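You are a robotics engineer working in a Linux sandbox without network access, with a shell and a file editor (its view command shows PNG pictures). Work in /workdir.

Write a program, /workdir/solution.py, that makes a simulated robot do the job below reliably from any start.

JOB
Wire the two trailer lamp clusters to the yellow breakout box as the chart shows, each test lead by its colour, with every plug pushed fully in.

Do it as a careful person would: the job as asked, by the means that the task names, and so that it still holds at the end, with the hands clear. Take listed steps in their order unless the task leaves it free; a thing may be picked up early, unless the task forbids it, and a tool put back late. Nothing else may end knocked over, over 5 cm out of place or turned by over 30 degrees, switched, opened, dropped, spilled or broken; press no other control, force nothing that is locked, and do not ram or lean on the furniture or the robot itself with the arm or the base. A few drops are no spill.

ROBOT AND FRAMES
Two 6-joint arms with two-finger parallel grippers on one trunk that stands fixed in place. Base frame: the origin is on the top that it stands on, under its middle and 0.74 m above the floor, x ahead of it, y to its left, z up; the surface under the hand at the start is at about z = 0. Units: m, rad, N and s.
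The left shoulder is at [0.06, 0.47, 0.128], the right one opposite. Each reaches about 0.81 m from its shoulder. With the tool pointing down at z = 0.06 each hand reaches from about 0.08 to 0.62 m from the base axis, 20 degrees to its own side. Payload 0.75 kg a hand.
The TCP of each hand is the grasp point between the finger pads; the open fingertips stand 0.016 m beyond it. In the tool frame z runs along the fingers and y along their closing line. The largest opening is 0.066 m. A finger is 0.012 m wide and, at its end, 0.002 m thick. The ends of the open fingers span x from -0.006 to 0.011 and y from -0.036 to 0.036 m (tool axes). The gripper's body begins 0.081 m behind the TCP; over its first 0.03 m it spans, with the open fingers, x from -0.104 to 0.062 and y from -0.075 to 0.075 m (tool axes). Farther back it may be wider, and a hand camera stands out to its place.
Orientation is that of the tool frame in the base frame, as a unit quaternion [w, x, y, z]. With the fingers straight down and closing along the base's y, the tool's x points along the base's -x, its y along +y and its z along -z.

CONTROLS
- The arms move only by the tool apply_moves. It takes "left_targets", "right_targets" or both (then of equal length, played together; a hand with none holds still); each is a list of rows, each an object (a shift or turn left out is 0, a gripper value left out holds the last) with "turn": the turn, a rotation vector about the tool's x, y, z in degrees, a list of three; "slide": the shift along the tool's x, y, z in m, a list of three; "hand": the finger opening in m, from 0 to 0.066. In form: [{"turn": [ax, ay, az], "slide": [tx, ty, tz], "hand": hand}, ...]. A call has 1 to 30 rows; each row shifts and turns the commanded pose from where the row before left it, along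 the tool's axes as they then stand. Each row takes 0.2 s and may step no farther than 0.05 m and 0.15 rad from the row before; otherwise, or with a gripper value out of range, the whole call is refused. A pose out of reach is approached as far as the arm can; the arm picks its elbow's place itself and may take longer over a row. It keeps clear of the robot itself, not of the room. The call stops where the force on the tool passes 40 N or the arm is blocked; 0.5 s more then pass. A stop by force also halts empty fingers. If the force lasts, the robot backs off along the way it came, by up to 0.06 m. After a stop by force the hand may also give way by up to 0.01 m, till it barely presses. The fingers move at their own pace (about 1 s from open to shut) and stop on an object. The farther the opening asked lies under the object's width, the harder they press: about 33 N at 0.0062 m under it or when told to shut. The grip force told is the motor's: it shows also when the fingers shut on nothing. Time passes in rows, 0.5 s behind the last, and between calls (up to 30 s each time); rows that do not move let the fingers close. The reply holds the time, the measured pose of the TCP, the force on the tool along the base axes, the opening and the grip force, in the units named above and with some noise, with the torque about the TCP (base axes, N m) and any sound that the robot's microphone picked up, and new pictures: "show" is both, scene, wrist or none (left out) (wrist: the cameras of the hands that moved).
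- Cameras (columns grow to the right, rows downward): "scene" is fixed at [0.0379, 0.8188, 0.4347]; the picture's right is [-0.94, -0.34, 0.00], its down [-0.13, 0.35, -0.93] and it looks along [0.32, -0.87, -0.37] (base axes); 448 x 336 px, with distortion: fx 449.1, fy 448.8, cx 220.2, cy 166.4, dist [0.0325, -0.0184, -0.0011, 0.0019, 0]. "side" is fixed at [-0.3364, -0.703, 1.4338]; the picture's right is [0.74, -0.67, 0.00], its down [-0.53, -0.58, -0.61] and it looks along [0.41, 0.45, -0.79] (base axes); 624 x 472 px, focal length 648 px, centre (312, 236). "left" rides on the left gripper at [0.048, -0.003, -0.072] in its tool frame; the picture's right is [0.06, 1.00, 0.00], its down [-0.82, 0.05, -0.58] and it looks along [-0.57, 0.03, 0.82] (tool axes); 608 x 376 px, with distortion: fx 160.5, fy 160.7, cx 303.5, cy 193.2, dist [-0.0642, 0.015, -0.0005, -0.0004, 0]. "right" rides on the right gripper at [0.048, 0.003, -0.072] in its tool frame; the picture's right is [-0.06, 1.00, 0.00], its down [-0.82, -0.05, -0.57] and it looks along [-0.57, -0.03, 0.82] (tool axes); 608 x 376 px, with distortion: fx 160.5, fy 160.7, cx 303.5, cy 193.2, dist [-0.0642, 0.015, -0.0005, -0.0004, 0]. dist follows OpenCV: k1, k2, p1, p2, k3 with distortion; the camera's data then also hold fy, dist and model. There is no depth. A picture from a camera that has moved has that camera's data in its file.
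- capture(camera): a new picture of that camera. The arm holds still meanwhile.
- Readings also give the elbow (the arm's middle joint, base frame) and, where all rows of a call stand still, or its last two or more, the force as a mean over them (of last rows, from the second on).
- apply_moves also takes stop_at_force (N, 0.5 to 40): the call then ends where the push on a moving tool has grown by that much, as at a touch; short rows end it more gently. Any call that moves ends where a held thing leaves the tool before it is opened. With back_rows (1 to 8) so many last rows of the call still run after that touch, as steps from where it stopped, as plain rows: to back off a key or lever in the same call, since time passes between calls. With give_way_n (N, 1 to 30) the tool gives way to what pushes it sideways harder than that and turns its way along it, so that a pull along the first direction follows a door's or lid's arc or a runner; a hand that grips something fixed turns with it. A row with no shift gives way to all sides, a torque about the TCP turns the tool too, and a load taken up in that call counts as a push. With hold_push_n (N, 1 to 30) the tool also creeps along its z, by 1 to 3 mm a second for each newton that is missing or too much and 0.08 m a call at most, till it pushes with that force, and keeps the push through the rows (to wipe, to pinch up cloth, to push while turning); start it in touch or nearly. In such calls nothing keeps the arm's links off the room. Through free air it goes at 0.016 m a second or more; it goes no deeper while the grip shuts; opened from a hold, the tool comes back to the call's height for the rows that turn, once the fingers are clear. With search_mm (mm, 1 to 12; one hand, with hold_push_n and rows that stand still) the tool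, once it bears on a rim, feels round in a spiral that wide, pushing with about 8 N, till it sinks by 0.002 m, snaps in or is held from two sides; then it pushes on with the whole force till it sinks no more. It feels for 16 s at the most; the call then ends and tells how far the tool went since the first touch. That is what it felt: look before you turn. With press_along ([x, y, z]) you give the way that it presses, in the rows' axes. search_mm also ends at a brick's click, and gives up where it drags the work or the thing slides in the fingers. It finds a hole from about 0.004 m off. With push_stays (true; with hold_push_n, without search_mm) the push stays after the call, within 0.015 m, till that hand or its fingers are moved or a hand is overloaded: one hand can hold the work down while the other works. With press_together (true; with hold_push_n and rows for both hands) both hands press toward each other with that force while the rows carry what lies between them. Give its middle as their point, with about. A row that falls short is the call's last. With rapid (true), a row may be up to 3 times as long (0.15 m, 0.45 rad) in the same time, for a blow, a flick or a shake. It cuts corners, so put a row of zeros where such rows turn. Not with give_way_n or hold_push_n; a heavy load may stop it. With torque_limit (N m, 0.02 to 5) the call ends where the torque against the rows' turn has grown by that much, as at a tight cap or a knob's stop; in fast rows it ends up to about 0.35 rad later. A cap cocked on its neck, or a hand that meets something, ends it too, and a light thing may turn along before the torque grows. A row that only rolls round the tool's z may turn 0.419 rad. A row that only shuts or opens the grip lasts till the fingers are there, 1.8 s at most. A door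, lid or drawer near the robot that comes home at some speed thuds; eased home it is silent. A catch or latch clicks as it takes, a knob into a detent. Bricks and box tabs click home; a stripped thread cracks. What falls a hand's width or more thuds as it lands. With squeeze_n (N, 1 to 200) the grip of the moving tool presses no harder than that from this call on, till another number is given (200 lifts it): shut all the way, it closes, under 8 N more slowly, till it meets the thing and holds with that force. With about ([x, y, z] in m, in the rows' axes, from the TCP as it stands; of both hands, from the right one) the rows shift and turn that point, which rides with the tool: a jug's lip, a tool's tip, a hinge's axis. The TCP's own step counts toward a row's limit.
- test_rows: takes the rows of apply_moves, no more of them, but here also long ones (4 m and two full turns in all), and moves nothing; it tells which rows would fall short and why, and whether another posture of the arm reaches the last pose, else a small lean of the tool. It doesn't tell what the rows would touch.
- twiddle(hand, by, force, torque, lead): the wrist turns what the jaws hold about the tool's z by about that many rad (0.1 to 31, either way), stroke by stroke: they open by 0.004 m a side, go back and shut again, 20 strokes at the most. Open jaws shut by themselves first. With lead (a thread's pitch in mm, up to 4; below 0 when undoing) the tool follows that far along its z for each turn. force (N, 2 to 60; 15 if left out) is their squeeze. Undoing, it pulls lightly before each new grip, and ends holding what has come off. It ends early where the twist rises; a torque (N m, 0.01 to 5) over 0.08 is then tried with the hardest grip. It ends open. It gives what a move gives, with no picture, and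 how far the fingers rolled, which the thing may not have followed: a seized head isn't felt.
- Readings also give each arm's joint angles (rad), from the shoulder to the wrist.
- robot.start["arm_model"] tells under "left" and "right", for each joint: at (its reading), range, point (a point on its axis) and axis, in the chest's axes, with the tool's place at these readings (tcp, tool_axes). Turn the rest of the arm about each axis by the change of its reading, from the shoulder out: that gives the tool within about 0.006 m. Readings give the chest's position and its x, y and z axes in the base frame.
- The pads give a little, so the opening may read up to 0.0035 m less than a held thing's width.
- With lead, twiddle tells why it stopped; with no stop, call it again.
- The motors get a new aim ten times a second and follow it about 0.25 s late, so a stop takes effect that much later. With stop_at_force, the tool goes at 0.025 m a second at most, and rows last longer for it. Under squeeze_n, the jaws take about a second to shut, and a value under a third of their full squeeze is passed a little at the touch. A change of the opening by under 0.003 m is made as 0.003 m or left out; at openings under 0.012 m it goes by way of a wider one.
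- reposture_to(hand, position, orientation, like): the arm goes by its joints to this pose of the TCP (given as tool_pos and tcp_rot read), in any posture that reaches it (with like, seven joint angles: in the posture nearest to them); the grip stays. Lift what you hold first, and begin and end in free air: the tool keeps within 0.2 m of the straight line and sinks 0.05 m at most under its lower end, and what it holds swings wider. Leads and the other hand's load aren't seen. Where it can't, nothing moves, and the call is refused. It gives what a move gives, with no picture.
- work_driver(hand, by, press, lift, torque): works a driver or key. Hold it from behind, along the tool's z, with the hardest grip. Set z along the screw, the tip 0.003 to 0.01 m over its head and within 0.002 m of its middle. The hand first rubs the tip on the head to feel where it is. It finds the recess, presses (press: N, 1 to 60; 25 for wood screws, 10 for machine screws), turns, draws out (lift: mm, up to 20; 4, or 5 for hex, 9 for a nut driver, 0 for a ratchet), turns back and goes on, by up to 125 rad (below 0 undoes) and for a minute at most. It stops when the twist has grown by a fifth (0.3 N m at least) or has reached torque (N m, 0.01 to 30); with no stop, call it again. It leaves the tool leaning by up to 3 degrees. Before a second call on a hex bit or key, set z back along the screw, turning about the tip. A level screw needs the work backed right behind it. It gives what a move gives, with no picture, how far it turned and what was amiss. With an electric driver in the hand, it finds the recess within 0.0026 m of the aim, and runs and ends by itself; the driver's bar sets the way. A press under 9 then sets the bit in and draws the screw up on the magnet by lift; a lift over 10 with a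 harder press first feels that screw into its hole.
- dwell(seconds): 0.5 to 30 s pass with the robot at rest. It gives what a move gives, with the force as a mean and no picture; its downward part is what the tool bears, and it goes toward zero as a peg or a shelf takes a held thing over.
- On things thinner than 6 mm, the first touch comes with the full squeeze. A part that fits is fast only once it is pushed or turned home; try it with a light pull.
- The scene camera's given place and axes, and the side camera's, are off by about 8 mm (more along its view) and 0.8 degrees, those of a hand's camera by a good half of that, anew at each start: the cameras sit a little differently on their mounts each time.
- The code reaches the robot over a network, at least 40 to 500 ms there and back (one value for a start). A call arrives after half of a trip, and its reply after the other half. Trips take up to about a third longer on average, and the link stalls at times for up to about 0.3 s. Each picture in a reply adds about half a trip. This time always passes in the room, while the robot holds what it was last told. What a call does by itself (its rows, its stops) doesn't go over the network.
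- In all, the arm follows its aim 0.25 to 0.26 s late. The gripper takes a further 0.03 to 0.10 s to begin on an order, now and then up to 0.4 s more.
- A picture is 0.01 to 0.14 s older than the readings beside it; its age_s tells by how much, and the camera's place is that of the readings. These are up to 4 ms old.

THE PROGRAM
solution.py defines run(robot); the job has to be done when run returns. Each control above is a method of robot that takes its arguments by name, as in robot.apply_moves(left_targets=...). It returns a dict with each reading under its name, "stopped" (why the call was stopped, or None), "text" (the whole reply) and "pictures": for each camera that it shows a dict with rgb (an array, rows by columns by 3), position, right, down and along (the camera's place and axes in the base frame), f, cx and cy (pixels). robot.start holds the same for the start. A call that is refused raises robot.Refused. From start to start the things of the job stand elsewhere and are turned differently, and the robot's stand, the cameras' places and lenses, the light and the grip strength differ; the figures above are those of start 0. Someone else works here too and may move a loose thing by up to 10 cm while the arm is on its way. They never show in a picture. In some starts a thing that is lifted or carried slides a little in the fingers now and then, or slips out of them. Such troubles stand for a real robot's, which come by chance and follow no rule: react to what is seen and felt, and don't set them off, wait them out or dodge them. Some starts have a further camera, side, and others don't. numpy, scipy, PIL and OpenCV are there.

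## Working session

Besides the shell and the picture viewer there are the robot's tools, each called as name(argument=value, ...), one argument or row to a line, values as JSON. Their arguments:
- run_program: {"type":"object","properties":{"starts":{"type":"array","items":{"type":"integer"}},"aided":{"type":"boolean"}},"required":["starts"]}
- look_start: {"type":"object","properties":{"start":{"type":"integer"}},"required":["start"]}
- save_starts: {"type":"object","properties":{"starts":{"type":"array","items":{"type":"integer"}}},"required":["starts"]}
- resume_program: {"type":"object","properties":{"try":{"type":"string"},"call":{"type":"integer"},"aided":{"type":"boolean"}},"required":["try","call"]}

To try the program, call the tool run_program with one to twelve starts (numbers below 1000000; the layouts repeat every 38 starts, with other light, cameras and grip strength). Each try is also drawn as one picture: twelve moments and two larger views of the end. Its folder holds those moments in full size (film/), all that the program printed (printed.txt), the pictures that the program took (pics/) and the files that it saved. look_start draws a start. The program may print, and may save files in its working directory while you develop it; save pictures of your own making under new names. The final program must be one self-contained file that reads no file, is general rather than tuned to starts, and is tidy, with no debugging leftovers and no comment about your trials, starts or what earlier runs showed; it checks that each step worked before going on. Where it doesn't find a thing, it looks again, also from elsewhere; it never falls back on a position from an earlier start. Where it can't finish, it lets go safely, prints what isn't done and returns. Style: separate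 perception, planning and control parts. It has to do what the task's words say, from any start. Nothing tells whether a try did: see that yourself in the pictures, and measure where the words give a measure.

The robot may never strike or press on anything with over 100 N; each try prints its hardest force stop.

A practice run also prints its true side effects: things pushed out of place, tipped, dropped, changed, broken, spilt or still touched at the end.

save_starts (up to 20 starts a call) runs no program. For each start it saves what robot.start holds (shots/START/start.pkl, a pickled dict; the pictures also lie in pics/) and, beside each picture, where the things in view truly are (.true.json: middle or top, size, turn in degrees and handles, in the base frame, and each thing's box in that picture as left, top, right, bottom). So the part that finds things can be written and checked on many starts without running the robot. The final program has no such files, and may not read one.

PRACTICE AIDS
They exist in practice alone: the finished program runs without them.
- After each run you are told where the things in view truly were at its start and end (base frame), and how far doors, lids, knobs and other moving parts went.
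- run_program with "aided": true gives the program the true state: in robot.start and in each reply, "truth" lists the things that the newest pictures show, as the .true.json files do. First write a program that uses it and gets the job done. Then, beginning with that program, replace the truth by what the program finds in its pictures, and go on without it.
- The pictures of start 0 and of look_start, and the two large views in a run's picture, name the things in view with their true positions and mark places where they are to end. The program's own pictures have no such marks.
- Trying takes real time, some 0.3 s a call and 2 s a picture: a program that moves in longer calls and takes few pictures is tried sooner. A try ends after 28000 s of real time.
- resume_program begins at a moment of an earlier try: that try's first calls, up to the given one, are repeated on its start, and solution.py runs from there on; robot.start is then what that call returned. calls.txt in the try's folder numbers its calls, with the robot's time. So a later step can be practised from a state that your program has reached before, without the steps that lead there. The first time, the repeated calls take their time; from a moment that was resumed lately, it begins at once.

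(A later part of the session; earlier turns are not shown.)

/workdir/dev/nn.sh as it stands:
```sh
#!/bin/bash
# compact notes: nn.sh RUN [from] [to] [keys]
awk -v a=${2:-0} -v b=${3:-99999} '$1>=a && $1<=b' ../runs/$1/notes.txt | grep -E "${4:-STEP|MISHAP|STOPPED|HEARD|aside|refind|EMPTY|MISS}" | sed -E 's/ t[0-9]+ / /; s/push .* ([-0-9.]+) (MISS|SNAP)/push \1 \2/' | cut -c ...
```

run_program(
  starts=[22,34,21,25,9,3,4,6,7,8,10,11],
  aided=true,
)

```text
start 22: the program ran to its end; ended at 1785 s after 998 calls; force stops 0; side effects: none; picture: runs/035_start22/film.png
truly, at the start (base frame, m): yellow test lead middle [0.281, 0.072, 0.004]; yellow plug middle [0.4, 0.069, 0.007], turned -102.0 degrees; yellow plug middle [0.392, 0.019, 0.007], turned -102.0 degrees; blue test lead middle [0.25, -0.176, 0.003]; blue plug middle [0.364, -0.136, 0.007], turned -82.0 degrees; blue plug middle [0.371, -0.185, 0.007], turned -82.0 degrees; black test lead middle [0.19, 0.254, 0.003]; black plug middle [0.311, 0.263, 0.007], turned -97.0 degrees; black plug middle [0.304, 0.214, 0.007], turned -97.0 degrees; brown test lead middle [0.221, 0.136, 0.003]; brown plug middle [0.341, 0.175, 0.007], turned -81.0 degrees; brown plug middle [0.334, 0.127, 0.007], turned -81.0 degrees; red test lead middle [0.247, -0.348, 0.003]; red plug middle [0.324, -0.256, 0.007], turned -50.0 degrees; red plug middle [0.356, -0.294, 0.007], turned -51.0 degrees; green test lead middle [0.248, -0.033, 0.003]
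truly, at the end (base frame, m): yellow test lead middle [0.334, 0.159, 0.019]; yellow plug middle [0.443, 0.259, 0.036], turned 93.0 degrees; yellow plug middle [0.437, 0.051, 0.036], turned -90.0 degrees; blue test lead middle [0.334, 0.103, 0.032]; blue plug middle [0.448, 0.167, 0.036], turned 94.0 degrees; blue plug middle [0.438, 0.017, 0.036], turned -72.0 degrees; black test lead middle [0.335, 0.154, 0.026]; black plug middle [0.437, 0.085, 0.036], turned -90.0 degrees; black plug middle [0.445, 0.213, 0.036], turned 93.0 degrees; brown test lead middle [0.34, -0.136, 0.018]; brown plug middle [0.436, -0.085, 0.036], turned -90.0 degrees; brown plug middle [0.459, -0.21, 0.036], turned -94.0 degrees; red test lead middle [0.337, -0.101, 0.018]; red plug middle [0.437, -0.017, 0.036], turned -88.0 degrees; red plug middle [0.463, -0.164, 0.036], turned -94.0 degrees; green test lead middle [0.342, -0.157, 0.016]
Trying anew: a cord is caught.
Trying anew: a cord is caught.
Trying anew: a cord is caught.
Trying anew: a cord is caught.
Trying anew: a cord is caught.
Trying anew: stopped in row 1 (left hand): the held thing left the tool; the commanded pose is now the measured one.
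Trying anew: a cord is caught.
Trying anew: the grip on the blue plug is not clean.
Trying anew: the blue plug is not held well.
Trying anew: the blue plug is not held well.
seated 12 steps 23 pushes 13 mishaps 10 calls 998 t 1785.0 cpu 182

start 34: the program ran to its end; ended at 1188 s after 810 calls; force stops 0; side effects: none; picture: runs/035_start34/film.png
truly, at the start (base frame, m): yellow test lead middle [0.274, 0.06, 0.003]; yellow plug middle [0.392, 0.086, 0.007], turned -89.0 degrees; yellow plug middle [0.393, 0.036, 0.007], turned -89.0 degrees; blue test lead middle [0.202, -0.172, 0.003]; blue plug middle [0.307, -0.111, 0.007], turned -71.0 degrees; blue plug middle [0.323, -0.158, 0.007], turned -71.0 degrees; black test lead middle [0.174, 0.256, 0.003]; black plug middle [0.294, 0.259, 0.007], turned -100.0 degrees; black plug middle [0.286, 0.21, 0.007], turned -102.0 degrees; brown test lead middle [0.263, 0.214, 0.003]; brown plug middle [0.383, 0.202, 0.007], turned -107.0 degrees; brown plug middle [0.368, 0.154, 0.007], turned -107.0 degrees; red test lead middle [0.232, -0.261, 0.003]; red plug middle [0.344, -0.215, 0.007], turned -80.0 degrees; red plug middle [0.353, -0.264, 0.007], turned -80.0 degrees; green test lead middle [0.285, -0.108, 0.003]
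truly, at the end (base frame, m): yellow test lead middle [0.33, 0.156, 0.016]; yellow plug middle [0.437, 0.251, 0.036], turned -90.0 degrees; yellow plug middle [0.437, 0.051, 0.036], turned -90.0 degrees; blue test lead middle [0.324, 0.088, 0.017]; blue plug middle [0.437, 0.159, 0.036], turned -90.0 degrees; blue plug middle [0.437, 0.017, 0.036], turned -90.0 degrees; black test lead middle [0.322, 0.142, 0.018]; black plug middle [0.437, 0.205, 0.036], turned -90.0 degrees; black plug middle [0.437, 0.085, 0.036], turned -90.0 degrees; brown test lead middle [0.339, -0.159, 0.027]; brown plug middle [0.456, -0.213, 0.036], turned 175.0 degrees; brown plug middle [0.437, -0.085, 0.036], turned -90.0 degrees; red test lead middle [0.334, -0.104, 0.015]; red plug middle [0.437, -0.017, 0.036], turned -90.0 degrees; red plug middle [0.453, -0.167, 0.036], turned -86.0 degrees; green test lead middle [0.353, -0.156, 0.024]
Trying anew: the grip on the black plug is not clean.
Trying anew: the brown plug is not held well.
seated 12 steps 15 pushes 12 mishaps 2 calls 810 t 1187.7 cpu 138

start 21: the program ran to its end; ended at 1264 s after 890 calls; force stops 1, the hardest at 40 N; side effects: none; picture: runs/035_start21/film.png
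truly, at the start (base frame, m): yellow test lead middle [0.249, -0.01, 0.003]; yellow plug middle [0.337, 0.071, 0.007], turned -58.0 degrees; yellow plug middle [0.364, 0.03, 0.007], turned -60.0 degrees; blue test lead middle [0.251, -0.131, 0.003]; blue plug middle [0.372, -0.14, 0.007], turned -106.0 degrees; blue plug middle [0.358, -0.188, 0.007], turned -106.0 degrees; black test lead middle [0.248, 0.324, 0.003]; black plug middle [0.368, 0.314, 0.007], turned -107.0 degrees; black plug middle [0.354, 0.266, 0.007], turned -107.0 degrees; brown test lead middle [0.257, 0.156, 0.003]; brown plug middle [0.376, 0.18, 0.007], turned -91.0 degrees; brown plug middle [0.375, 0.13, 0.007], turned -91.0 degrees; red test lead middle [0.254, -0.258, 0.003]; red plug middle [0.375, -0.269, 0.007], turned -107.0 degrees; red plug middle [0.36, -0.317, 0.007], turned -107.0 degrees; green test lead middle [0.242, 0.013, 0.004]
truly, at the end (base frame, m): yellow test lead middle [0.334, 0.152, 0.016]; yellow plug middle [0.446, 0.249, 0.036], turned -84.0 degrees; yellow plug middle [0.436, 0.051, 0.036], turned -90.0 degrees; blue test lead middle [0.346, 0.091, 0.025]; blue plug middle [0.437, 0.017, 0.036], turned -108.0 degrees; blue plug middle [0.457, 0.157, 0.036], turned -84.0 degrees; black test lead middle [0.33, 0.138, 0.017]; black plug middle [0.451, 0.203, 0.036], turned -84.0 degrees; black plug middle [0.437, 0.085, 0.036], turned -90.0 degrees; brown test lead middle [0.328, -0.12, 0.021]; brown plug middle [0.437, -0.085, 0.036], turned -90.0 degrees; brown plug middle [0.435, -0.211, 0.036], turned -94.0 degrees; red test lead middle [0.323, -0.092, 0.019]; red plug middle [0.437, -0.017, 0.036], turned -89.0 degrees; red plug middle [0.437, -0.165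, 0.036], turned -93.0 degrees; green test lead middle [0.327, -0.153, 0.021]
Trying anew: stopped in row 1 (left hand): the force on the tool passed its limit at 40 N (the readings are from after the stop); the commanded pose is now the measured one.
Trying anew: the blue plug is not held well.
seated 12 steps 14 pushes 16 mishaps 2 calls 890 t 1264.1 cpu 134

start 25: the program ran to its end; ended at 1155 s after 764 calls; force stops 0; side effects: none; picture: runs/035_start25/film.png
truly, at the start (base frame, m): yellow test lead middle [0.238, 0.054, 0.003]; yellow plug middle [0.353, 0.091, 0.007], turned -84.0 degrees; yellow plug middle [0.358, 0.041, 0.007], turned -84.0 degrees; blue test lead middle [0.174, -0.03, 0.003]; blue plug middle [0.296, -0.005, 0.007], turned -88.0 degrees; blue plug middle [0.289, -0.047, 0.007], turned -87.0 degrees; black test lead middle [0.227, 0.287, 0.003]; black plug middle [0.346, 0.307, 0.007], turned -92.0 degrees; black plug middle [0.344, 0.257, 0.007], turned -92.0 degrees; brown test lead middle [0.226, 0.192, 0.003]; brown plug middle [0.347, 0.183, 0.007], turned -106.0 degrees; brown plug middle [0.333, 0.135, 0.007], turned -106.0 degrees; red test lead middle [0.264, -0.338, 0.003]; red plug middle [0.349, -0.251, 0.007], turned -56.0 degrees; red plug middle [0.377, -0.293, 0.007], turned -56.0 degrees; green test lead middle [0.261, -0.043, 0.003]
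truly, at the end (base frame, m): yellow test lead middle [0.326, 0.157, 0.016]; yellow plug middle [0.437, 0.251, 0.036], turned -90.0 degrees; yellow plug middle [0.431, 0.055, 0.036], turned -91.0 degrees; blue test lead middle [0.319, 0.096, 0.019]; blue plug middle [0.436, 0.159, 0.036], turned -90.0 degrees; blue plug middle [0.43, 0.021, 0.036], turned -91.0 degrees; black test lead middle [0.33, 0.154, 0.021]; black plug middle [0.431, 0.089, 0.036], turned -91.0 degrees; black plug middle [0.436, 0.205, 0.036], turned -68.0 degrees; brown test lead middle [0.333, -0.149, 0.021]; brown plug middle [0.445, -0.201, 0.036], turned 83.0 degrees; brown plug middle [0.428, -0.082, 0.036], turned -91.0 degrees; red test lead middle [0.327, -0.09, 0.02]; red plug middle [0.43, -0.014, 0.036], turned -90.0 degrees; red plug middle [0.451, -0.155, 0.036], turned -98.0 degrees; green test lead middle [0.327, -0.148, 0.016]
seated 12 steps 12 pushes 13 mishaps 0 calls 764 t 1155.4 cpu 126

start 9: the program ran to its end; ended at 1193 s after 729 calls; force stops 0; side effects: none; picture: runs/035_start9/film.png
truly, at the start (base frame, m): yellow test lead middle [0.278, 0.142, 0.003]; yellow plug middle [0.399, 0.134, 0.007], turned -102.0 degrees; yellow plug middle [0.385, 0.086, 0.007], turned -108.0 degrees; blue test lead middle [0.266, -0.138, 0.008]; blue plug middle [0.378, -0.094, 0.007], turned -85.0 degrees; blue plug middle [0.382, -0.144, 0.007], turned -85.0 degrees; black test lead middle [0.221, 0.251, 0.003]; black plug middle [0.331, 0.321, 0.007], turned -65.0 degrees; black plug middle [0.327, 0.275, 0.007], turned -59.0 degrees; brown test lead middle [0.273, 0.201, 0.004]; brown plug middle [0.393, 0.225, 0.007], turned -90.0 degrees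; brown plug middle [0.391, 0.175, 0.007], turned -94.0 degrees; red test lead middle [0.186, -0.128, 0.003]; red plug middle [0.304, -0.157, 0.007], turned -116.0 degrees; red plug middle [0.282, -0.202, 0.007], turned -116.0 degrees; green test lead middle [0.277, 0.006, 0.003]
truly, at the end (base frame, m): yellow test lead middle [0.345, 0.195, 0.025]; yellow plug middle [0.437, 0.101, 0.036], turned 96.0 degrees; yellow plug middle [0.437, 0.301, 0.036], turned -89.0 degrees; blue test lead middle [0.325, 0.146, 0.022]; blue plug middle [0.437, 0.209, 0.036], turned -90.0 degrees; blue plug middle [0.437, 0.067, 0.036], turned -90.0 degrees; black test lead middle [0.326, 0.185, 0.027]; black plug middle [0.437, 0.255, 0.036], turned 90.0 degrees; black plug middle [0.437, 0.135, 0.036], turned 161.0 degrees; brown test lead middle [0.328, -0.091, 0.018]; brown plug middle [0.437, -0.035, 0.036], turned -88.0 degrees; brown plug middle [0.448, -0.152, 0.036], turned -98.0 degrees; red test lead middle [0.341, -0.039, 0.027]; red plug middle [0.455, -0.107, 0.036], turned -98.0 degrees; red plug middle [0.437, 0.033, 0.036], turned -44.0 degrees; green test lead middle [0.332, -0.093, 0.016]
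seated 12 steps 12 pushes 12 mishaps 0 calls 729 t 1193.1 cpu 116

start 3: the program ran to its end; ended at 1586 s after 1097 calls; force stops 2, the hardest at 40 N; side effects: none; picture: runs/035_start3/film.png
truly, at the start (base frame, m): yellow test lead middle [0.27, 0.087, 0.003]; yellow plug middle [0.365, 0.133, 0.007], turned -92.0 degrees; yellow plug middle [0.403, 0.086, 0.007], turned -81.0 degrees; blue test lead middle [0.248, -0.15, 0.003]; blue plug middle [0.345, -0.076, 0.007], turned -65.0 degrees; blue plug middle [0.366, -0.121, 0.007], turned -65.0 degrees; black test lead middle [0.245, 0.293, 0.003]; black plug middle [0.364, 0.315, 0.007], turned -91.0 degrees; black plug middle [0.363, 0.265, 0.007], turned -91.0 degrees; brown test lead middle [0.236, 0.158, 0.003]; brown plug middle [0.336, 0.226, 0.007], turned -68.0 degrees; brown plug middle [0.355, 0.18, 0.007], turned -68.0 degrees; red test lead middle [0.278, -0.244, 0.003]; red plug middle [0.39, -0.199, 0.007], turned -80.0 degrees; red plug middle [0.399, -0.249, 0.007], turned -80.0 degrees; green test lead middle [0.259, 0.049, 0.004]
truly, at the end (base frame, m): yellow test lead middle [0.341, 0.205, 0.022]; yellow plug middle [0.437, 0.101, 0.036], turned 90.0 degrees; yellow plug middle [0.454, 0.308, 0.036], turned -93.0 degrees; blue test lead middle [0.354, 0.106, 0.024]; blue plug middle [0.437, 0.067, 0.036], turned -90.0 degrees; blue plug middle [0.449, 0.216, 0.036], turned -93.0 degrees; black test lead middle [0.331, 0.21, 0.015]; black plug middle [0.451, 0.263, 0.036], turned -93.0 degrees; black plug middle [0.437, 0.135, 0.036], turned -90.0 degrees; brown test lead middle [0.341, -0.025, 0.023]; brown plug middle [0.437, -0.035, 0.036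], turned -90.0 degrees; brown plug middle [0.436, -0.126, 0.036], turned -112.0 degrees; red test lead middle [0.321, 0.046, 0.014]; red plug middle [0.437, 0.033, 0.036], turned -90.0 degrees; red plug middle [0.385, -0.069, 0.007], turned -141.0 degrees; green test lead middle [0.336, -0.032, 0.024]
Trying anew: stopped in row 1 (left hand): the force on the tool passed its limit at 40 N (the readings are from after the stop); the commanded pose is now the measured one.
Trying anew: a cord is caught.
Trying anew: stopped in row 1 (left hand): the held thing left the tool; the commanded pose is now the measured one.
Trying anew: stopped in row 1 (left hand): the force on the tool passed its limit at 40 N (the readings are from after the stop); the commanded pose is now the measured one.
Trying anew: a cord is caught.
Trying anew: a cord is caught.
Trying anew: a cord is caught.
Trying anew: a cord is caught.
Trying anew: a cord is caught.
Trying anew: a cord is caught.
Trying anew: a cord is caught.
Trying anew: a cord is caught.
seated 12 steps 25 pushes 13 mishaps 12 calls 1097 t 1586.1 cpu 182

start 4: the program ran to its end; ended at 1287 s after 783 calls; force stops 0; side effects: none; picture: runs/035_start4/film.png
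truly, at the start (base frame, m): yellow test lead middle [0.258, 0.074, 0.003]; yellow plug middle [0.377, 0.119, 0.007], turned -76.0 degrees; yellow plug middle [0.373, 0.068, 0.007], turned -83.0 degrees; blue test lead middle [0.227, -0.071, 0.003]; blue plug middle [0.357, -0.073, 0.007], turned -100.0 degrees; blue plug middle [0.33, -0.117, 0.007], turned -97.0 degrees; black test lead middle [0.285, 0.307, 0.003]; black plug middle [0.399, 0.348, 0.007], turned -82.0 degrees; black plug middle [0.406, 0.299, 0.007], turned -82.0 degrees; brown test lead middle [0.281, 0.236, 0.003]; brown plug middle [0.4, 0.258, 0.007], turned -91.0 degrees; brown plug middle [0.399, 0.208, 0.007], turned -91.0 degrees; red test lead middle [0.264, -0.144, 0.003]; red plug middle [0.383, -0.164, 0.007], turned -108.0 degrees; red plug middle [0.366, -0.211, 0.007], turned -113.0 degrees; green test lead middle [0.217, 0.0, 0.003]
truly, at the end (base frame, m): yellow test lead middle [0.346, 0.211, 0.015]; yellow plug middle [0.466, 0.302, 0.036], turned -92.0 degrees; yellow plug middle [0.437, 0.101, 0.036], turned -90.0 degrees; blue test lead middle [0.339, 0.151, 0.016]; blue plug middle [0.464, 0.21, 0.036], turned -92.0 degrees; blue plug middle [0.437, 0.067, 0.036], turned -90.0 degrees; black test lead middle [0.338, 0.211, 0.018]; black plug middle [0.466, 0.256, 0.036], turned -91.0 degrees; black plug middle [0.437, 0.135, 0.036], turned -90.0 degrees; brown test lead middle [0.337, -0.103, 0.025]; brown plug middle [0.437, -0.035, 0.036], turned -90.0 degrees; brown plug middle [0.437, -0.155, 0.036], turned -88.0 degrees; red test lead middle [0.323, -0.035, 0.016]; red plug middle [0.437, 0.033, 0.036], turned -90.0 degrees; red plug middle [0.437, -0.109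, 0.036], turned -90.0 degrees; green test lead middle [0.33, -0.102, 0.016]
seated 12 steps 12 pushes 12 mishaps 0 calls 783 t 1286.8 cpu 169

start 6: the program ran to its end; ended at 1656 s after 1125 calls; force stops 0; side effects: none; picture: runs/035_start6/film.png
truly, at the start (base frame, m): yellow test lead middle [0.237, 0.109, 0.003]; yellow plug middle [0.355, 0.138, 0.007], turned -88.0 degrees; yellow plug middle [0.356, 0.088, 0.007], turned -88.0 degrees; blue test lead middle [0.202, -0.073, 0.003]; blue plug middle [0.322, -0.053, 0.007], turned -92.0 degrees; blue plug middle [0.319, -0.103, 0.007], turned -92.0 degrees; black test lead middle [0.249, 0.348, 0.003]; black plug middle [0.369, 0.365, 0.007], turned -94.0 degrees; black plug middle [0.366, 0.315, 0.007], turned -94.0 degrees; brown test lead middle [0.269, 0.252, 0.003]; brown plug middle [0.387, 0.224, 0.007], turned -115.0 degrees; brown plug middle [0.365, 0.179, 0.007], turned -115.0 degrees; red test lead middle [0.23, -0.182, 0.003]; red plug middle [0.351, -0.174, 0.007], turned -98.0 degrees; red plug middle [0.345, -0.223, 0.007], turned -98.0 degrees; green test lead middle [0.26, 0.041, 0.003]
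truly, at the end (base frame, m): yellow test lead middle [0.341, 0.192, 0.023]; yellow plug middle [0.437, 0.101, 0.036], turned 91.0 degrees; yellow plug middle [0.436, 0.301, 0.036], turned -89.0 degrees; blue test lead middle [0.333, 0.143, 0.024]; blue plug middle [0.437, 0.067, 0.036], turned -90.0 degrees; blue plug middle [0.437, 0.209, 0.036], turned 89.0 degrees; black test lead middle [0.331, 0.191, 0.027]; black plug middle [0.437, 0.135, 0.036], turned -90.0 degrees; black plug middle [0.437, 0.255, 0.036], turned -90.0 degrees; brown test lead middle [0.34, -0.088, 0.025]; brown plug middle [0.451, -0.156, 0.036], turned -113.0 degrees; brown plug middle [0.437, -0.035, 0.036], turned -90.0 degrees; red test lead middle [0.336, -0.046, 0.018]; red plug middle [0.437, 0.033, 0.035], turned -89.0 degrees; red plug middle [0.461, -0.112, 0.036], turned -103.0 degrees; green test lead middle [0.332, -0.095, 0.016]
Trying anew: the blue plug did not go into its socket.
Trying anew: the black plug did not go into its socket.
seated 12 steps 15 pushes 23 mishaps 2 calls 1125 t 1656.4 cpu 140

start 7: the program ran to its end; ended at 1469 s after 795 calls; force stops 0; side effects: none; picture: runs/035_start7/film.png
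truly, at the start (base frame, m): yellow test lead middle [0.246, 0.046, 0.003]; yellow plug middle [0.336, 0.127, 0.007], turned -60.0 degrees; yellow plug middle [0.361, 0.084, 0.007], turned -60.0 degrees; blue test lead middle [0.236, -0.084, 0.003]; blue plug middle [0.357, -0.088, 0.007], turned -99.0 degrees; blue plug middle [0.346, -0.136, 0.007], turned -102.0 degrees; black test lead middle [0.193, 0.24, 0.003]; black plug middle [0.294, 0.307, 0.007], turned -63.0 degrees; black plug middle [0.311, 0.265, 0.007], turned -69.0 degrees; brown test lead middle [0.28, 0.199, 0.003]; brown plug middle [0.395, 0.237, 0.007], turned -76.0 degrees; brown plug middle [0.399, 0.188, 0.007], turned -85.0 degrees; red test lead middle [0.263, -0.212, 0.003]; red plug middle [0.384, -0.198, 0.007], turned -95.0 degrees; red plug middle [0.379, -0.247, 0.007], turned -95.0 degrees; green test lead middle [0.247, -0.039, 0.003]
truly, at the end (base frame, m): yellow test lead middle [0.334, 0.214, 0.016]; yellow plug middle [0.452, 0.305, 0.036], turned -95.0 degrees; yellow plug middle [0.424, 0.098, 0.036], turned -91.0 degrees; blue test lead middle [0.335, 0.145, 0.018]; blue plug middle [0.423, 0.064, 0.036], turned -91.0 degrees; blue plug middle [0.443, 0.213, 0.036], turned -95.0 degrees; black test lead middle [0.33, 0.205, 0.029]; black plug middle [0.424, 0.132, 0.036], turned -112.0 degrees; black plug middle [0.448, 0.259, 0.036], turned -95.0 degrees; brown test lead middle [0.348, -0.127, 0.016]; brown plug middle [0.445, -0.163, 0.036], turned -86.0 degrees; brown plug middle [0.423, -0.038, 0.036], turned -90.0 degrees; red test lead middle [0.32, -0.056, 0.017]; red plug middle [0.423, 0.031, 0.036], turned -91.0 degrees; red plug middle [0.442, -0.117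, 0.036], turned -86.0 degrees; green test lead middle [0.331, -0.117, 0.02]
seated 12 steps 14 pushes 12 mishaps 0 calls 795 t 1468.6 cpu 129

start 8: the program ran to its end; ended at 1293 s after 889 calls; force stops 0; side effects: none; picture: runs/035_start8/film.png
truly, at the start (base frame, m): yellow test lead middle [0.226, 0.119, 0.003]; yellow plug middle [0.347, 0.124, 0.007], turned -100.0 degrees; yellow plug middle [0.339, 0.075, 0.007], turned -100.0 degrees; blue test lead middle [0.199, -0.071, 0.003]; blue plug middle [0.321, -0.064, 0.007], turned -99.0 degrees; blue plug middle [0.311, -0.12, 0.007], turned -99.0 degrees; black test lead middle [0.286, 0.388, 0.003]; black plug middle [0.406, 0.375, 0.007], turned -108.0 degrees; black plug middle [0.391, 0.327, 0.007], turned -108.0 degrees; brown test lead middle [0.231, 0.225, 0.003]; brown plug middle [0.352, 0.225, 0.007], turned -102.0 degrees; brown plug middle [0.341, 0.176, 0.007], turned -102.0 degrees; red test lead middle [0.265, -0.131, 0.003]; red plug middle [0.383, -0.103, 0.007], turned -92.0 degrees; red plug middle [0.384, -0.153, 0.007], turned -89.0 degrees; green test lead middle [0.289, -0.022, 0.002]
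truly, at the end (base frame, m): yellow test lead middle [0.334, 0.211, 0.022]; yellow plug middle [0.441, 0.301, 0.036], turned -87.0 degrees; yellow plug middle [0.436, 0.101, 0.036], turned -90.0 degrees; blue test lead middle [0.341, 0.132, 0.023]; blue plug middle [0.437, 0.067, 0.036], turned 91.0 degrees; blue plug middle [0.447, 0.209, 0.036], turned -87.0 degrees; black test lead middle [0.325, 0.193, 0.021]; black plug middle [0.443, 0.255, 0.036], turned -86.0 degrees; black plug middle [0.436, 0.135, 0.036], turned -90.0 degrees; brown test lead middle [0.327, -0.081, 0.029]; brown plug middle [0.437, -0.035, 0.036], turned -90.0 degrees; brown plug middle [0.441, -0.16, 0.036], turned 10.0 degrees; red test lead middle [0.337, -0.04, 0.025]; red plug middle [0.445, -0.114, 0.036], turned -95.0 degrees; red plug middle [0.437, 0.033, 0.036], turned -89.0 degrees; green test lead middle [0.33, -0.102, 0.016]
Trying anew: the brown plug is not held well.
Trying anew: the brown plug is not held well.
Trying anew: the grip on the brown plug is not clean.
seated 12 steps 15 pushes 14 mishaps 3 calls 889 t 1292.6 cpu 116

start 10: the program ran to its end; ended at 1498 s after 1039 calls; force stops 0; side effects: none; picture: runs/035_start10/film.png
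truly, at the start (base frame, m): yellow test lead middle [0.244, 0.076, 0.003]; yellow plug middle [0.355, 0.129, 0.007], turned -76.0 degrees; yellow plug middle [0.364, 0.08, 0.007], turned -83.0 degrees; blue test lead middle [0.277, -0.13, 0.003]; blue plug middle [0.393, -0.094, 0.007], turned -84.0 degrees; blue plug middle [0.398, -0.143, 0.007], turned -84.0 degrees; black test lead middle [0.161, 0.299, 0.003]; black plug middle [0.283, 0.309, 0.007], turned -102.0 degrees; black plug middle [0.273, 0.255, 0.007], turned -92.0 degrees; brown test lead middle [0.257, 0.263, 0.003]; brown plug middle [0.378, 0.251, 0.007], turned -109.0 degrees; brown plug middle [0.362, 0.204, 0.007], turned -106.0 degrees; red test lead middle [0.169, -0.169, 0.003]; red plug middle [0.288, -0.144, 0.007], turned -90.0 degrees; red plug middle [0.288, -0.194, 0.007], turned -90.0 degrees; green test lead middle [0.25, 0.01, 0.003]
truly, at the end (base frame, m): yellow test lead middle [0.328, 0.203, 0.016]; yellow plug middle [0.431, 0.308, 0.036], turned -87.0 degrees; yellow plug middle [0.437, 0.101, 0.036], turned -90.0 degrees; blue test lead middle [0.323, 0.143, 0.018]; blue plug middle [0.436, 0.217, 0.036], turned -87.0 degrees; blue plug middle [0.437, 0.067, 0.036], turned -90.0 degrees; black test lead middle [0.321, 0.193, 0.019]; black plug middle [0.433, 0.263, 0.036], turned -88.0 degrees; black plug middle [0.437, 0.135, 0.036], turned -90.0 degrees; brown test lead middle [0.382, -0.128, 0.021]; brown plug middle [0.437, -0.035, 0.036], turned -90.0 degrees; brown plug middle [0.449, -0.16, 0.036], turned -91.0 degrees; red test lead middle [0.33, -0.049, 0.018]; red plug middle [0.437, 0.033, 0.036], turned -90.0 degrees; red plug middle [0.45, -0.114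, 0.036], turned -91.0 degrees; green test lead middle [0.337, -0.107, 0.015]
Trying anew: the brown plug was not where it could be gripped.
Trying anew: the black plug did not go into its socket.
seated 12 steps 14 pushes 20 mishaps 2 calls 1039 t 1497.8 cpu 160

start 11: the program ran to its end; ended at 1327 s after 851 calls; force stops 0; side effects: none; picture: runs/035_start11/film.png
truly, at the start (base frame, m): yellow test lead middle [0.24, 0.16, 0.003]; yellow plug middle [0.357, 0.123, 0.007], turned -109.0 degrees; yellow plug middle [0.331, 0.085, 0.007], turned -121.0 degrees; blue test lead middle [0.204, -0.05, 0.003]; blue plug middle [0.323, -0.07, 0.007], turned -107.0 degrees; blue plug middle [0.307, -0.115, 0.007], turned -107.0 degrees; black test lead middle [0.267, 0.346, 0.003]; black plug middle [0.385, 0.32, 0.007], turned -114.0 degrees; black plug middle [0.365, 0.274, 0.007], turned -114.0 degrees; brown test lead middle [0.275, 0.205, 0.003]; brown plug middle [0.394, 0.233, 0.007], turned -89.0 degrees; brown plug middle [0.394, 0.183, 0.007], turned -89.0 degrees; red test lead middle [0.277, -0.176, 0.003]; red plug middle [0.396, -0.198, 0.007], turned -113.0 degrees; red plug middle [0.377, -0.245, 0.007], turned -113.0 degrees; green test lead middle [0.279, -0.031, 0.003]
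truly, at the end (base frame, m): yellow test lead middle [0.328, 0.199, 0.025]; yellow plug middle [0.433, 0.304, 0.036], turned -84.0 degrees; yellow plug middle [0.437, 0.101, 0.036], turned 90.0 degrees; blue test lead middle [0.338, 0.136, 0.023]; blue plug middle [0.437, 0.067, 0.036], turned -100.0 degrees; blue plug middle [0.441, 0.212, 0.036], turned -84.0 degrees; black test lead middle [0.333, 0.195, 0.024]; black plug middle [0.437, 0.135, 0.036], turned -90.0 degrees; black plug middle [0.437, 0.258, 0.036], turned -63.0 degrees; brown test lead middle [0.325, -0.111, 0.015]; brown plug middle [0.437, -0.035, 0.036], turned -90.0 degrees; brown plug middle [0.437, -0.155, 0.036], turned -90.0 degrees; red test lead middle [0.324, -0.046, 0.018]; red plug middle [0.437, 0.033, 0.036], turned -90.0 degrees; red plug middle [0.437, -0.109, 0.036], turned -90.0 degrees; green test lead middle [0.344, -0.098, 0.022]
seated 12 steps 12 pushes 15 mishaps 0 calls 851 t 1326.5 cpu 115
```

```bash
cd /workdir/dev; ./nn.sh 035_start3 0 9999 "STEP|STOPPED|HEARD|refind|EMPTY|MISS|snag|down [123]" 118 | sed 's/stopped in row//; s/the force on the tool passed/force/' | sed -n '9,60p'
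```

```text
431 STOPPED  1 (left hand): force its limit at 40 N (the readings are from after 
433 snag (-18,-4.58,13.1,-27,7.92,-35.5) (14,-31.1,-3.5) (0.282,-0.0415,0.136)
444 STEP blue left (box,54G) (0.327,-0.079) 1 (30,0,0) (0,24) -1.92 0 (0.341,0.213)
460 snag (-22.5,-4.78,33.7,-47.1,-16.8,-51.6) (15.8,-36.5,-4.1) (0.306,-0.0449,0.173)
465 snag (-24.2,-9.15,38.8,-54.1,-15.9,-52.3) (-2.6,14.7,-2.4) (0.298,-0.0817,0.0581)
467 STEP blue left (box,54G) (0.314,-0.108) -26 (30,0,0) (0,24) -1.52 0.12 (0.341,0.213)
471 STOPPED  1 (left hand): the held thing left the tool; the commanded pose is now the measured one
478 STEP blue left (box,54G) (0.324,-0.077) -27 (38,0,0) (0,24) 0.0754 0 (0.341,0.213)
495 STOPPED  1 (left hand): force its limit at 40 N (the readings are from after 
496 snag (-5.38,1.88,13.7,-16.9,-5.85,-8.35) (10.2,-24.4,-6.1) (0.288,-0.0244,0.138)
507 STEP blue left (box,54G) (0.298,-0.098) -33 (38,0,0) (0,24) -0.19 0.0867 (0.341,0.213)
523 snag (-22.5,-6.98,35.9,-65.2,-3.34,-30.8) (8.3,-9.8,-13.9) (0.267,-0.0714,0.143)
532 STEP blue left (box,54G) (0.3,-0.064) -39 (30,0,0) (0,24) -3.4 0.0261 (0.341,0.213)
547 snag (-17.4,-9.48,32.2,-58.9,-8.42,-23.5) (8.7,-7.7,-13.2) (0.288,-0.0402,0.147)
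557 STEP blue left (box,54G) (0.292,-0.0585) -41 (38,0,0) (0,24) -1.78 0.00731 (0.341,0.213)
571 snag (-22.3,-8.28,21.5,-34.3,-1.44,-34.9) (10.9,-12.1,-12) (0.269,-0.0257,0.104)
580 STEP blue left (box,54G) (0.271,-0.078) -35 (30,0,0) (0,24) -0.811 0.156 (0.341,0.213)
588 down 32 (-0.71,-0.394,1.1)
628 STEP blue left (box,54G) (0.352,0.195) 20 (30,0,0) (0,24) -3.98 0.00104 False
678 STEP green right (right,TURN) (0.355,-0.0108) -9 (30,0,0) (-0,24) 0.031 0 (0.326,0.00193)
751 STEP green left (box,R) (0.332,-0.0145) 18 (30,0,0) (0,24) -4 0 False
804 STEP red right (right,STOP) (0.391,-0.247) 8 (30,0,0) (-0,-24) 0.708 0.0334 (0.326,0.0318)
876 STEP red left (box,54) (0.322,0.0175) 15 (30,0,0) (0,24) -3.58 0.0209 False
921 STEP blue left (left,FOG) (0.328,-0.0708) -19 (15,0,0) (to,(0.342,0.213)) 8.1 0.00104 False
936 snag (-16.7,-0.525,23,-22,-9.34,-31) (17.4,-27.6,-6.2) (0.317,0.0067,0.119)
944 STEP blue left (left,FOG) (0.315,-0.069) -22 (30,20,0) (0,-24) 6.35 0 False
959 snag (-11.5,-1.21,17.3,-21.9,-1.15,-33) (12.4,-26.1,-3.9) (0.292,-0.0188,0.11)
967 STEP blue left (left,FOG) (0.303,-0.0775) -29 (15,0,0) (to,(0.342,0.213)) 15 0.199 False
982 snag (-20,-0.937,22.3,-28.7,-6.46,-33.3) (17.4,-28.6,-6) (0.303,0.0059,0.12)
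990 refind right (0,0) (-6.75,17.2)
991 STEP blue left (left,FOG) (0.296,-0.07) -30 (38,20,0) (0,-24) 5.48 0.0564 False
1004 snag (-20.7,-8.43,23,-41.2,-0.455,-37) (6.6,-5.6,-8.5) (0.258,-0.0649,0.0737)
1013 STEP blue left (left,FOG) (0.289,-0.0695) -35 (30,20,0) (0,-24) 7.59 0.162 False
1025 snag (-39.7,-12.7,21.9,-31.4,8.55,-58.5) (15.1,-23.5,-6) (0.285,-0.0579,0.0754)
1027 HEARD pop
1031 snag (-32.7,-6.64,12.9,-4.55,5.72,-50.7) (12.2,-20.3,-4.1) (0.249,-0.0639,0.0478)
1036 STEP blue left (left,FOG) (0.314,-0.0708) -8 (38,-20,0) (0,-24) 15.2 0.143 False
```

```bash
cd /workdir/dev; ./nn.sh 035_start22 400 9999 "STEP|STOPPED|HEARD|refind|EMPTY|MISS|snag|down [123]" 118 | sed 's/stopped in row//; s/the force on the tool passed/force/' | head -32; ./nn.sh 035_start21 0 9999 "STEP|STOPPED" 118 | grep -B1 STOPPED
```

```text
414 snag (-11.4,-5.83,34,-59.7,-21.3,-14.6) (12.3,-28.3,-0.8) (0.337,-0.0786,0.172)
423 STEP blue left (left,FOG) (0.337,-0.158) -18 (38,-20,0) (0,-24) -2.89 0.0355 (0.336,0.021)
439 snag (-10.3,-7,36.7,-55.8,-20.4,-17.2) (12.7,-27.5,-1.2) (0.315,-0.0944,0.169)
448 STEP blue left (left,FOG) (0.336,-0.123) -49 (30,0,0) (0,-24) -3.91 0.00104 (0.351,0.021)
463 snag (-14.8,-4.51,39.3,-66.6,-24.3,-23.6) (18.2,-32.4,-2.6) (0.333,-0.0711,0.168)
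471 STEP blue left (left,FOG) (0.317,-0.143) -49 (30,0,0) (0,-24) -2.07 0.093 (0.351,0.021)
485 snag (-16.9,-10.2,17.9,-43.2,-2.13,-26.6) (-1.1,13.7,-8.9) (0.308,-0.094,0.154)
493 STEP blue left (left,FOG) (0.327,-0.107) -50 (38,0,0) (0,-24) -0.368 0.0784 (0.351,0.021)
505 snag (-23.2,-13.1,20.2,-35,-4.39,-39.4) (12.9,-17.6,-6.3) (0.318,-0.0485,0.071)
514 STEP blue left (left,FOG) (0.312,-0.14) -37 (38,0,0) (0,-24) 1.17 0.156 (0.336,0.021)
529 HEARD thud
529 STOPPED  1 (left hand): the held thing left the tool; the commanded pose is now the measured one
538 STEP blue left (left,FOG) (0.277,-0.137) -38 (30,0,0) (0,-24) -2.69 0.0637 (0.336,0.021)
551 snag (-23.7,-10.3,35.5,-55.4,0.691,-38.5) (7.6,-8,-9.3) (0.271,-0.0944,0.0962)
559 STEP blue left (left,FOG) (0.27,-0.13) -39 (38,0,0) (0,-24) -0.117 0.0909 (0.351,0.021)
567 down 32 (-2.82,-2.42,3.5)
575 STEP blue left (left,FOG) (0.315,-0.108) -39 (30,0,0) (0,-24) 0.176 0.106 (0.351,0.021)
583 down 32 (-1.93,-1.96,3.02)
604 HEARD thud
607 STEP blue left (box,54G) (0.346,0.03) -26 (30,0,0) (0,24) -3.87 0.00627 False
656 STEP blue left (left,FOG) (0.302,0.003) -56 (30,0,0) (0,-24) -2.89 0.0554 False
689 STEP blue left (left,FOG) (0.325,0.0424) 84 (30,-40,0) (0,-24) -2.88 0.0209 False
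721 STEP blue left (left,FOG) (0.286,0.0675) 37 (30,0,0) (0,-24) -3.75 0.0125 False
770 STEP green right (right,TURN) (0.364,-0.07) -6 (30,0,0) (-0,24) 0.0302 0 (0.336,-0.049)
834 STEP green right (box,R) (0.348,-0.076) 29 (30,0,0) (-0,-24) -4 0 False
883 STEP red right (right,STOP) (0.355,-0.294) 40 (30,20,0) (-0,24) 0.807 0.0209 (0.335,-0.0188)
949 STEP red right (box,54) (0.352,-0.044) 17 (30,0,0) (-0,-24) -3.5 0.0251 False
348 STEP blue left (left,FOG) (0.371,-0.139) -14 (38,-20,0) (0,24) 0.479 0 (0.347,0.029)
365 STOPPED stopped in row 1 (left hand): the force on the tool passed its limit at 40 N (the readings are from after 
```

```bash
cd /workdir/dev; wc -l src/*.py; cat src/1_base.py src/2_camera.py
```

```text
  102 src/1_base.py
  135 src/2_camera.py
  239 src/3_units.py
  228 src/4_plugs.py
  109 src/5_arm.py
  344 src/6_plan.py
  194 src/7_control.py
  475 src/8_job.py
 1826 total
"""Wire two trailer lamp clusters to the yellow breakout box with six coloured test leads.

Parts: the job and its things, perception, planning, control, and the work itself.
Lengths are in metres unless multiplied by MM; poses are 4 x 4 matrices.
"""
from contextlib import suppress
from dataclasses import dataclass, replace
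from itertools import combinations, permutations, product

import cv2
import numpy as np
from scipy.optimize import least_squares
from scipy.spatial.transform import Rotation

MM = 1e-3
DEG = np.pi / 180

# ======================================================================================
# The job and its things
# ======================================================================================

# The wiring chart: each lead joins a socket of the box to a socket of a lamp cluster.
CHART = {
    "yellow": (("box", "L"), ("left", "TURN")),
    "blue": (("box", "54G"), ("left", "FOG")),
    "black": (("box", "58L"), ("left", "TAIL")),
    "brown": (("box", "58R"), ("right", "TAIL")),
    "red": (("box", "54"), ("right", "STOP")),
    "green": (("box", "R"), ("right", "TURN")),
}
COLOUR_OF = {socket: colour for colour, sockets in CHART.items() for socket in sockets}

# A plug's frame lies in the middle of its body, with x toward the pin and z up.
HALF_BODY = 13 * MM
HALF_WIDTH = 6.5 * MM
PIN = 14 * MM
PIN_TIP = np.array([HALF_BODY + PIN, 0, 0])

# A unit's frame lies on the bench under the middle of its face, with x into the face and z up.
SOCKET_HEIGHT = 36 * MM

# Outline of one finger as the hand's camera sees it (tool frame, y from the pad outward).
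FINGER = np.array([[-27.6, 7.7, -60], [0.2, 0, 16], [9.9, 0, 16], [9.9, 2.1, 16], [21.1, 26.2, -40]]) * MM
FINGER_HEEL = FINGER[2]
WIDE_OPEN = 66 * MM


def turn(vector):
    return cv2.Rodrigues(np.asarray(vector, float))[0]


def pose(rotation=np.eye(3), place=(0, 0, 0)):
    result = np.eye(4)
    result[:3, :3], result[:3, 3] = rotation, place
    return result


def flat(x, y, yaw=0.0, z=0.0):
    """The pose of a level thing."""
    return pose(turn([0, 0, yaw]), [x, y, z])


def inverse(frame):
    return pose(frame[:3, :3].T, -frame[:3, :3].T @ frame[:3, 3])


def apply(frame, points):
    return np.asarray(points) @ frame[:3, :3].T + frame[:3, 3]


def moved(frame, shift, spin=(0, 0, 0)):
    """A pose shifted along the base axes and turned about its own origin."""
    return pose(turn(spin) @ frame[:3, :3], frame[:3, 3] + shift)


def difference(frame, other):
    """The shift and the turn, along the base axes, that take the other pose to this one."""
    return np.r_[frame[:3, 3] - other[:3, 3], Rotation.from_matrix(frame[:3, :3] @ other[:3, :3].T).as_rotvec()]


def heading(frame):
    return np.arctan2(frame[1, 0], frame[0, 0])


def wrap(angle):
    return (angle + np.pi) % (2 * np.pi) - np.pi


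def tilted(tilt, yaw=0.0):
    """The tool's orientation with the fingers leaning forward from straight down."""
    return turn([0, 0, yaw]) @ turn([0, -tilt, 0]) @ np.diag([-1.0, 1.0, -1.0])


def corners(low, high):
    return np.stack(np.meshgrid(*zip(low, high)), -1).reshape(-1, 3)


def patch(xs, ys, z):
    """A level grid of points, given in mm; rows run along y and columns along x."""
    return np.stack(np.meshgrid(xs, ys, [z]), -1)[:, :, 0] * MM


# ======================================================================================
# Perception: cameras
# ======================================================================================


def sample(image, pixels, mode=cv2.INTER_LINEAR):
    pixels = np.asarray(pixels, np.float32)
    return cv2.remap(image, pixels[..., 0], pixels[..., 1], mode)


def fill_hull(image, pixels, value):
    hull = cv2.convexHull(np.clip(pixels, -5000, 5000).astype(np.float32))
    cv2.fillConvexPoly(image, np.round(hull * 16).astype(np.int32), value, shift=4)


class Lens:
    def __init__(self, picture):
        self.focal = np.array([picture["f"], picture.get("fy", picture["f"])])
        self.centre = np.array([picture["cx"], picture["cy"]])
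        self.distortion = np.array(picture.get("dist", np.zeros(5)), float)
        self.shape = picture["rgb"].shape[:2]

    def project(self, points):
        """Pixels of points given in the camera's frame."""
        depth = np.maximum(points[..., 2], MM)
        x, y = points[..., 0] / depth, points[..., 1] / depth
        k1, k2, p1, p2, k3 = self.distortion
        r2 = np.minimum(x * x + y * y, 9)
        gain = 1 + r2 * (k1 + r2 * (k2 + r2 * k3))
        bent = [x * gain + 2 * p1 * x * y + p2 * (r2 + 2 * x * x), y * gain + p1 * (r2 + 2 * y * y) + 2 * p2 * x * y]
        return np.stack(bent, -1) * self.focal + self.centre


def finger_points(mount, side, opening):
    """One finger's outline in the camera's frame."""
    return apply(inverse(mount), (FINGER + [0, opening / 2, 0]) * [1, side, 1])


def finger_edges(lens, mount, opening):
    """Pixels along the edges of both fingers, with the outward normal at each."""
    pixels, normals = [], []
    for side in (1, -1):
        outline = finger_points(mount, side, opening)
        for a, b, span in ((0, 1, (0.05, 0.93, 16)), (1, 2, (0.3, 0.7, 4)), (3, 4, (0.08, 0.75, 14))):
            edge = outline[b] - outline[a]
            points = outline[a] + np.linspace(*span)[:, None] * edge
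            along = lens.project(points + 0.01 * edge) - lens.project(points)
            pixels.append(lens.project(points))
            normals.append(side * along[:, ::-1] * [1, -1] / np.linalg.norm(along, axis=1)[:, None])
    return np.vstack(pixels), np.vstack(normals)


def fit_mount(lens, nominal, shots):
    """The camera's true pose on the hand, from pictures (opening, rgb) of the fingers over the bare bench.

    Also returns the share of the fingers' outline that agrees with it."""
    shots = [(opening, rgb.max(2).astype(np.float32)) for opening, rgb in shots]

    def mount(x):
        return nominal @ pose(turn(x[3:]), x[:3])

    def contrast(x):
        pixels, normals = finger_edges(lens, mount(x), shots[0][0])
        outside, inside = sample(shots[0][1], np.stack([pixels + 3 * normals, pixels - 3 * normals]))
        return np.mean(outside - inside)

    def seen_edges(opening, grey, x, reach):
        pixels, normals = finger_edges(lens, mount(x), opening)
        steps = np.arange(-reach, reach + 0.01, 0.25)
        profile = sample(grey, pixels[:, None] + normals[:, None] * steps[:, None])
        dark, light = np.median(profile[:, :4], 1)[:, None], np.median(profile[:, -4:], 1)[:, None]
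        lit = np.clip((profile - dark) / (light - dark + 1e-3), 0, 1).sum(1) * 0.25
        return opening, pixels + normals * (reach + 0.125 - lit)[:, None], (light - dark)[:, 0] > 60

    def misfit(x, edges):
        parts = [x / 0.01]
        for opening, seen, clear in edges:
            pixels, normals = finger_edges(lens, mount(x), opening)
            parts.append(((seen - pixels) * normals).sum(1)[clear] / 0.3)
        return np.concatenate(parts)

    grid = np.mgrid[-12:13:2, -12:13:2, -25:26:5].reshape(3, -1).T * MM
    x = max(np.c_[grid, 0 * grid], key=contrast)
    for reach in (7, 5, 3.5):
        edges = [seen_edges(opening, grey, x, reach) for opening, grey in shots]
        fit = least_squares(misfit, x, x_scale=0.01, loss="cauchy", args=(edges,))
        x = fit.x
    return mount(x), np.sum(abs(fit.fun[6:]) < 2) / sum(len(seen) for _, seen, _ in edges)


def clear_of_fingers(lens, mount, opening):
    """A mask of the pixels that the gripper does not hide."""
    mask = np.ones(lens.shape, np.uint8)
    for side in (1, -1):
        root, toe, heel, rim, back = finger_points(mount, side, opening)
        inner = lens.project(np.vstack([np.linspace(root, toe, 8), heel]))
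        outer = lens.project(np.linspace(rim, rim + 0.85 * (back - rim), 8))
        knee = outer[-1]
        out, up = np.sign(knee[0] - inner[-1, 0]), np.sign(inner[0, 1] - inner[-1, 1])
        far_side, far_top = lens.centre + [400 * out, 300 * up]
        beyond = [knee + [30 * out, -8 * up], [far_side, knee[1] - 20 * up], [far_side, far_top], [inner[0, 0], far_top]]
        cv2.fillPoly(mask, [np.round(np.vstack([inner, outer, beyond]) * 16).astype(np.int32)], 0, shift=4)
    return cv2.erode(mask, np.ones((3, 3)))


class View:
    """A picture of a hand's camera, with the state of the arm that took it."""

    def __init__(self, arm, rgb):
        self.arm, self.lens, self.rgb = arm, arm.lens, rgb
        self.image = rgb.astype(np.float32)
        self.reading, self.opening = arm.reading, arm.opening
        self.sensitivity = arm.model.sensitivity(arm.joints, arm.reading)
        self.clear = clear_of_fingers(arm.lens, arm.mount, arm.opening)

    @property
    def tool(self):
        return self.arm.model.corrected(self.reading, self.sensitivity)

    @property
    def camera(self):
        return self.tool @ self.arm.mount

    def project(self, points):
        return self.lens.project(apply(inverse(self.camera), points))

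    def hide(self, mask, frame, low, high):
        """Clears the part of a mask that a box, given in its own frame, covers."""
        points = np.stack(np.meshgrid(*np.linspace(low, high, 5).T), -1).reshape(-1, 3)
        points = apply(inverse(self.camera) @ frame, points)
        points = points[points[:, 2] > 0.3 * np.linalg.norm(points, axis=1)]
        if len(points) > 2:
            fill_hull(mask, self.lens.project(points), 0)
```

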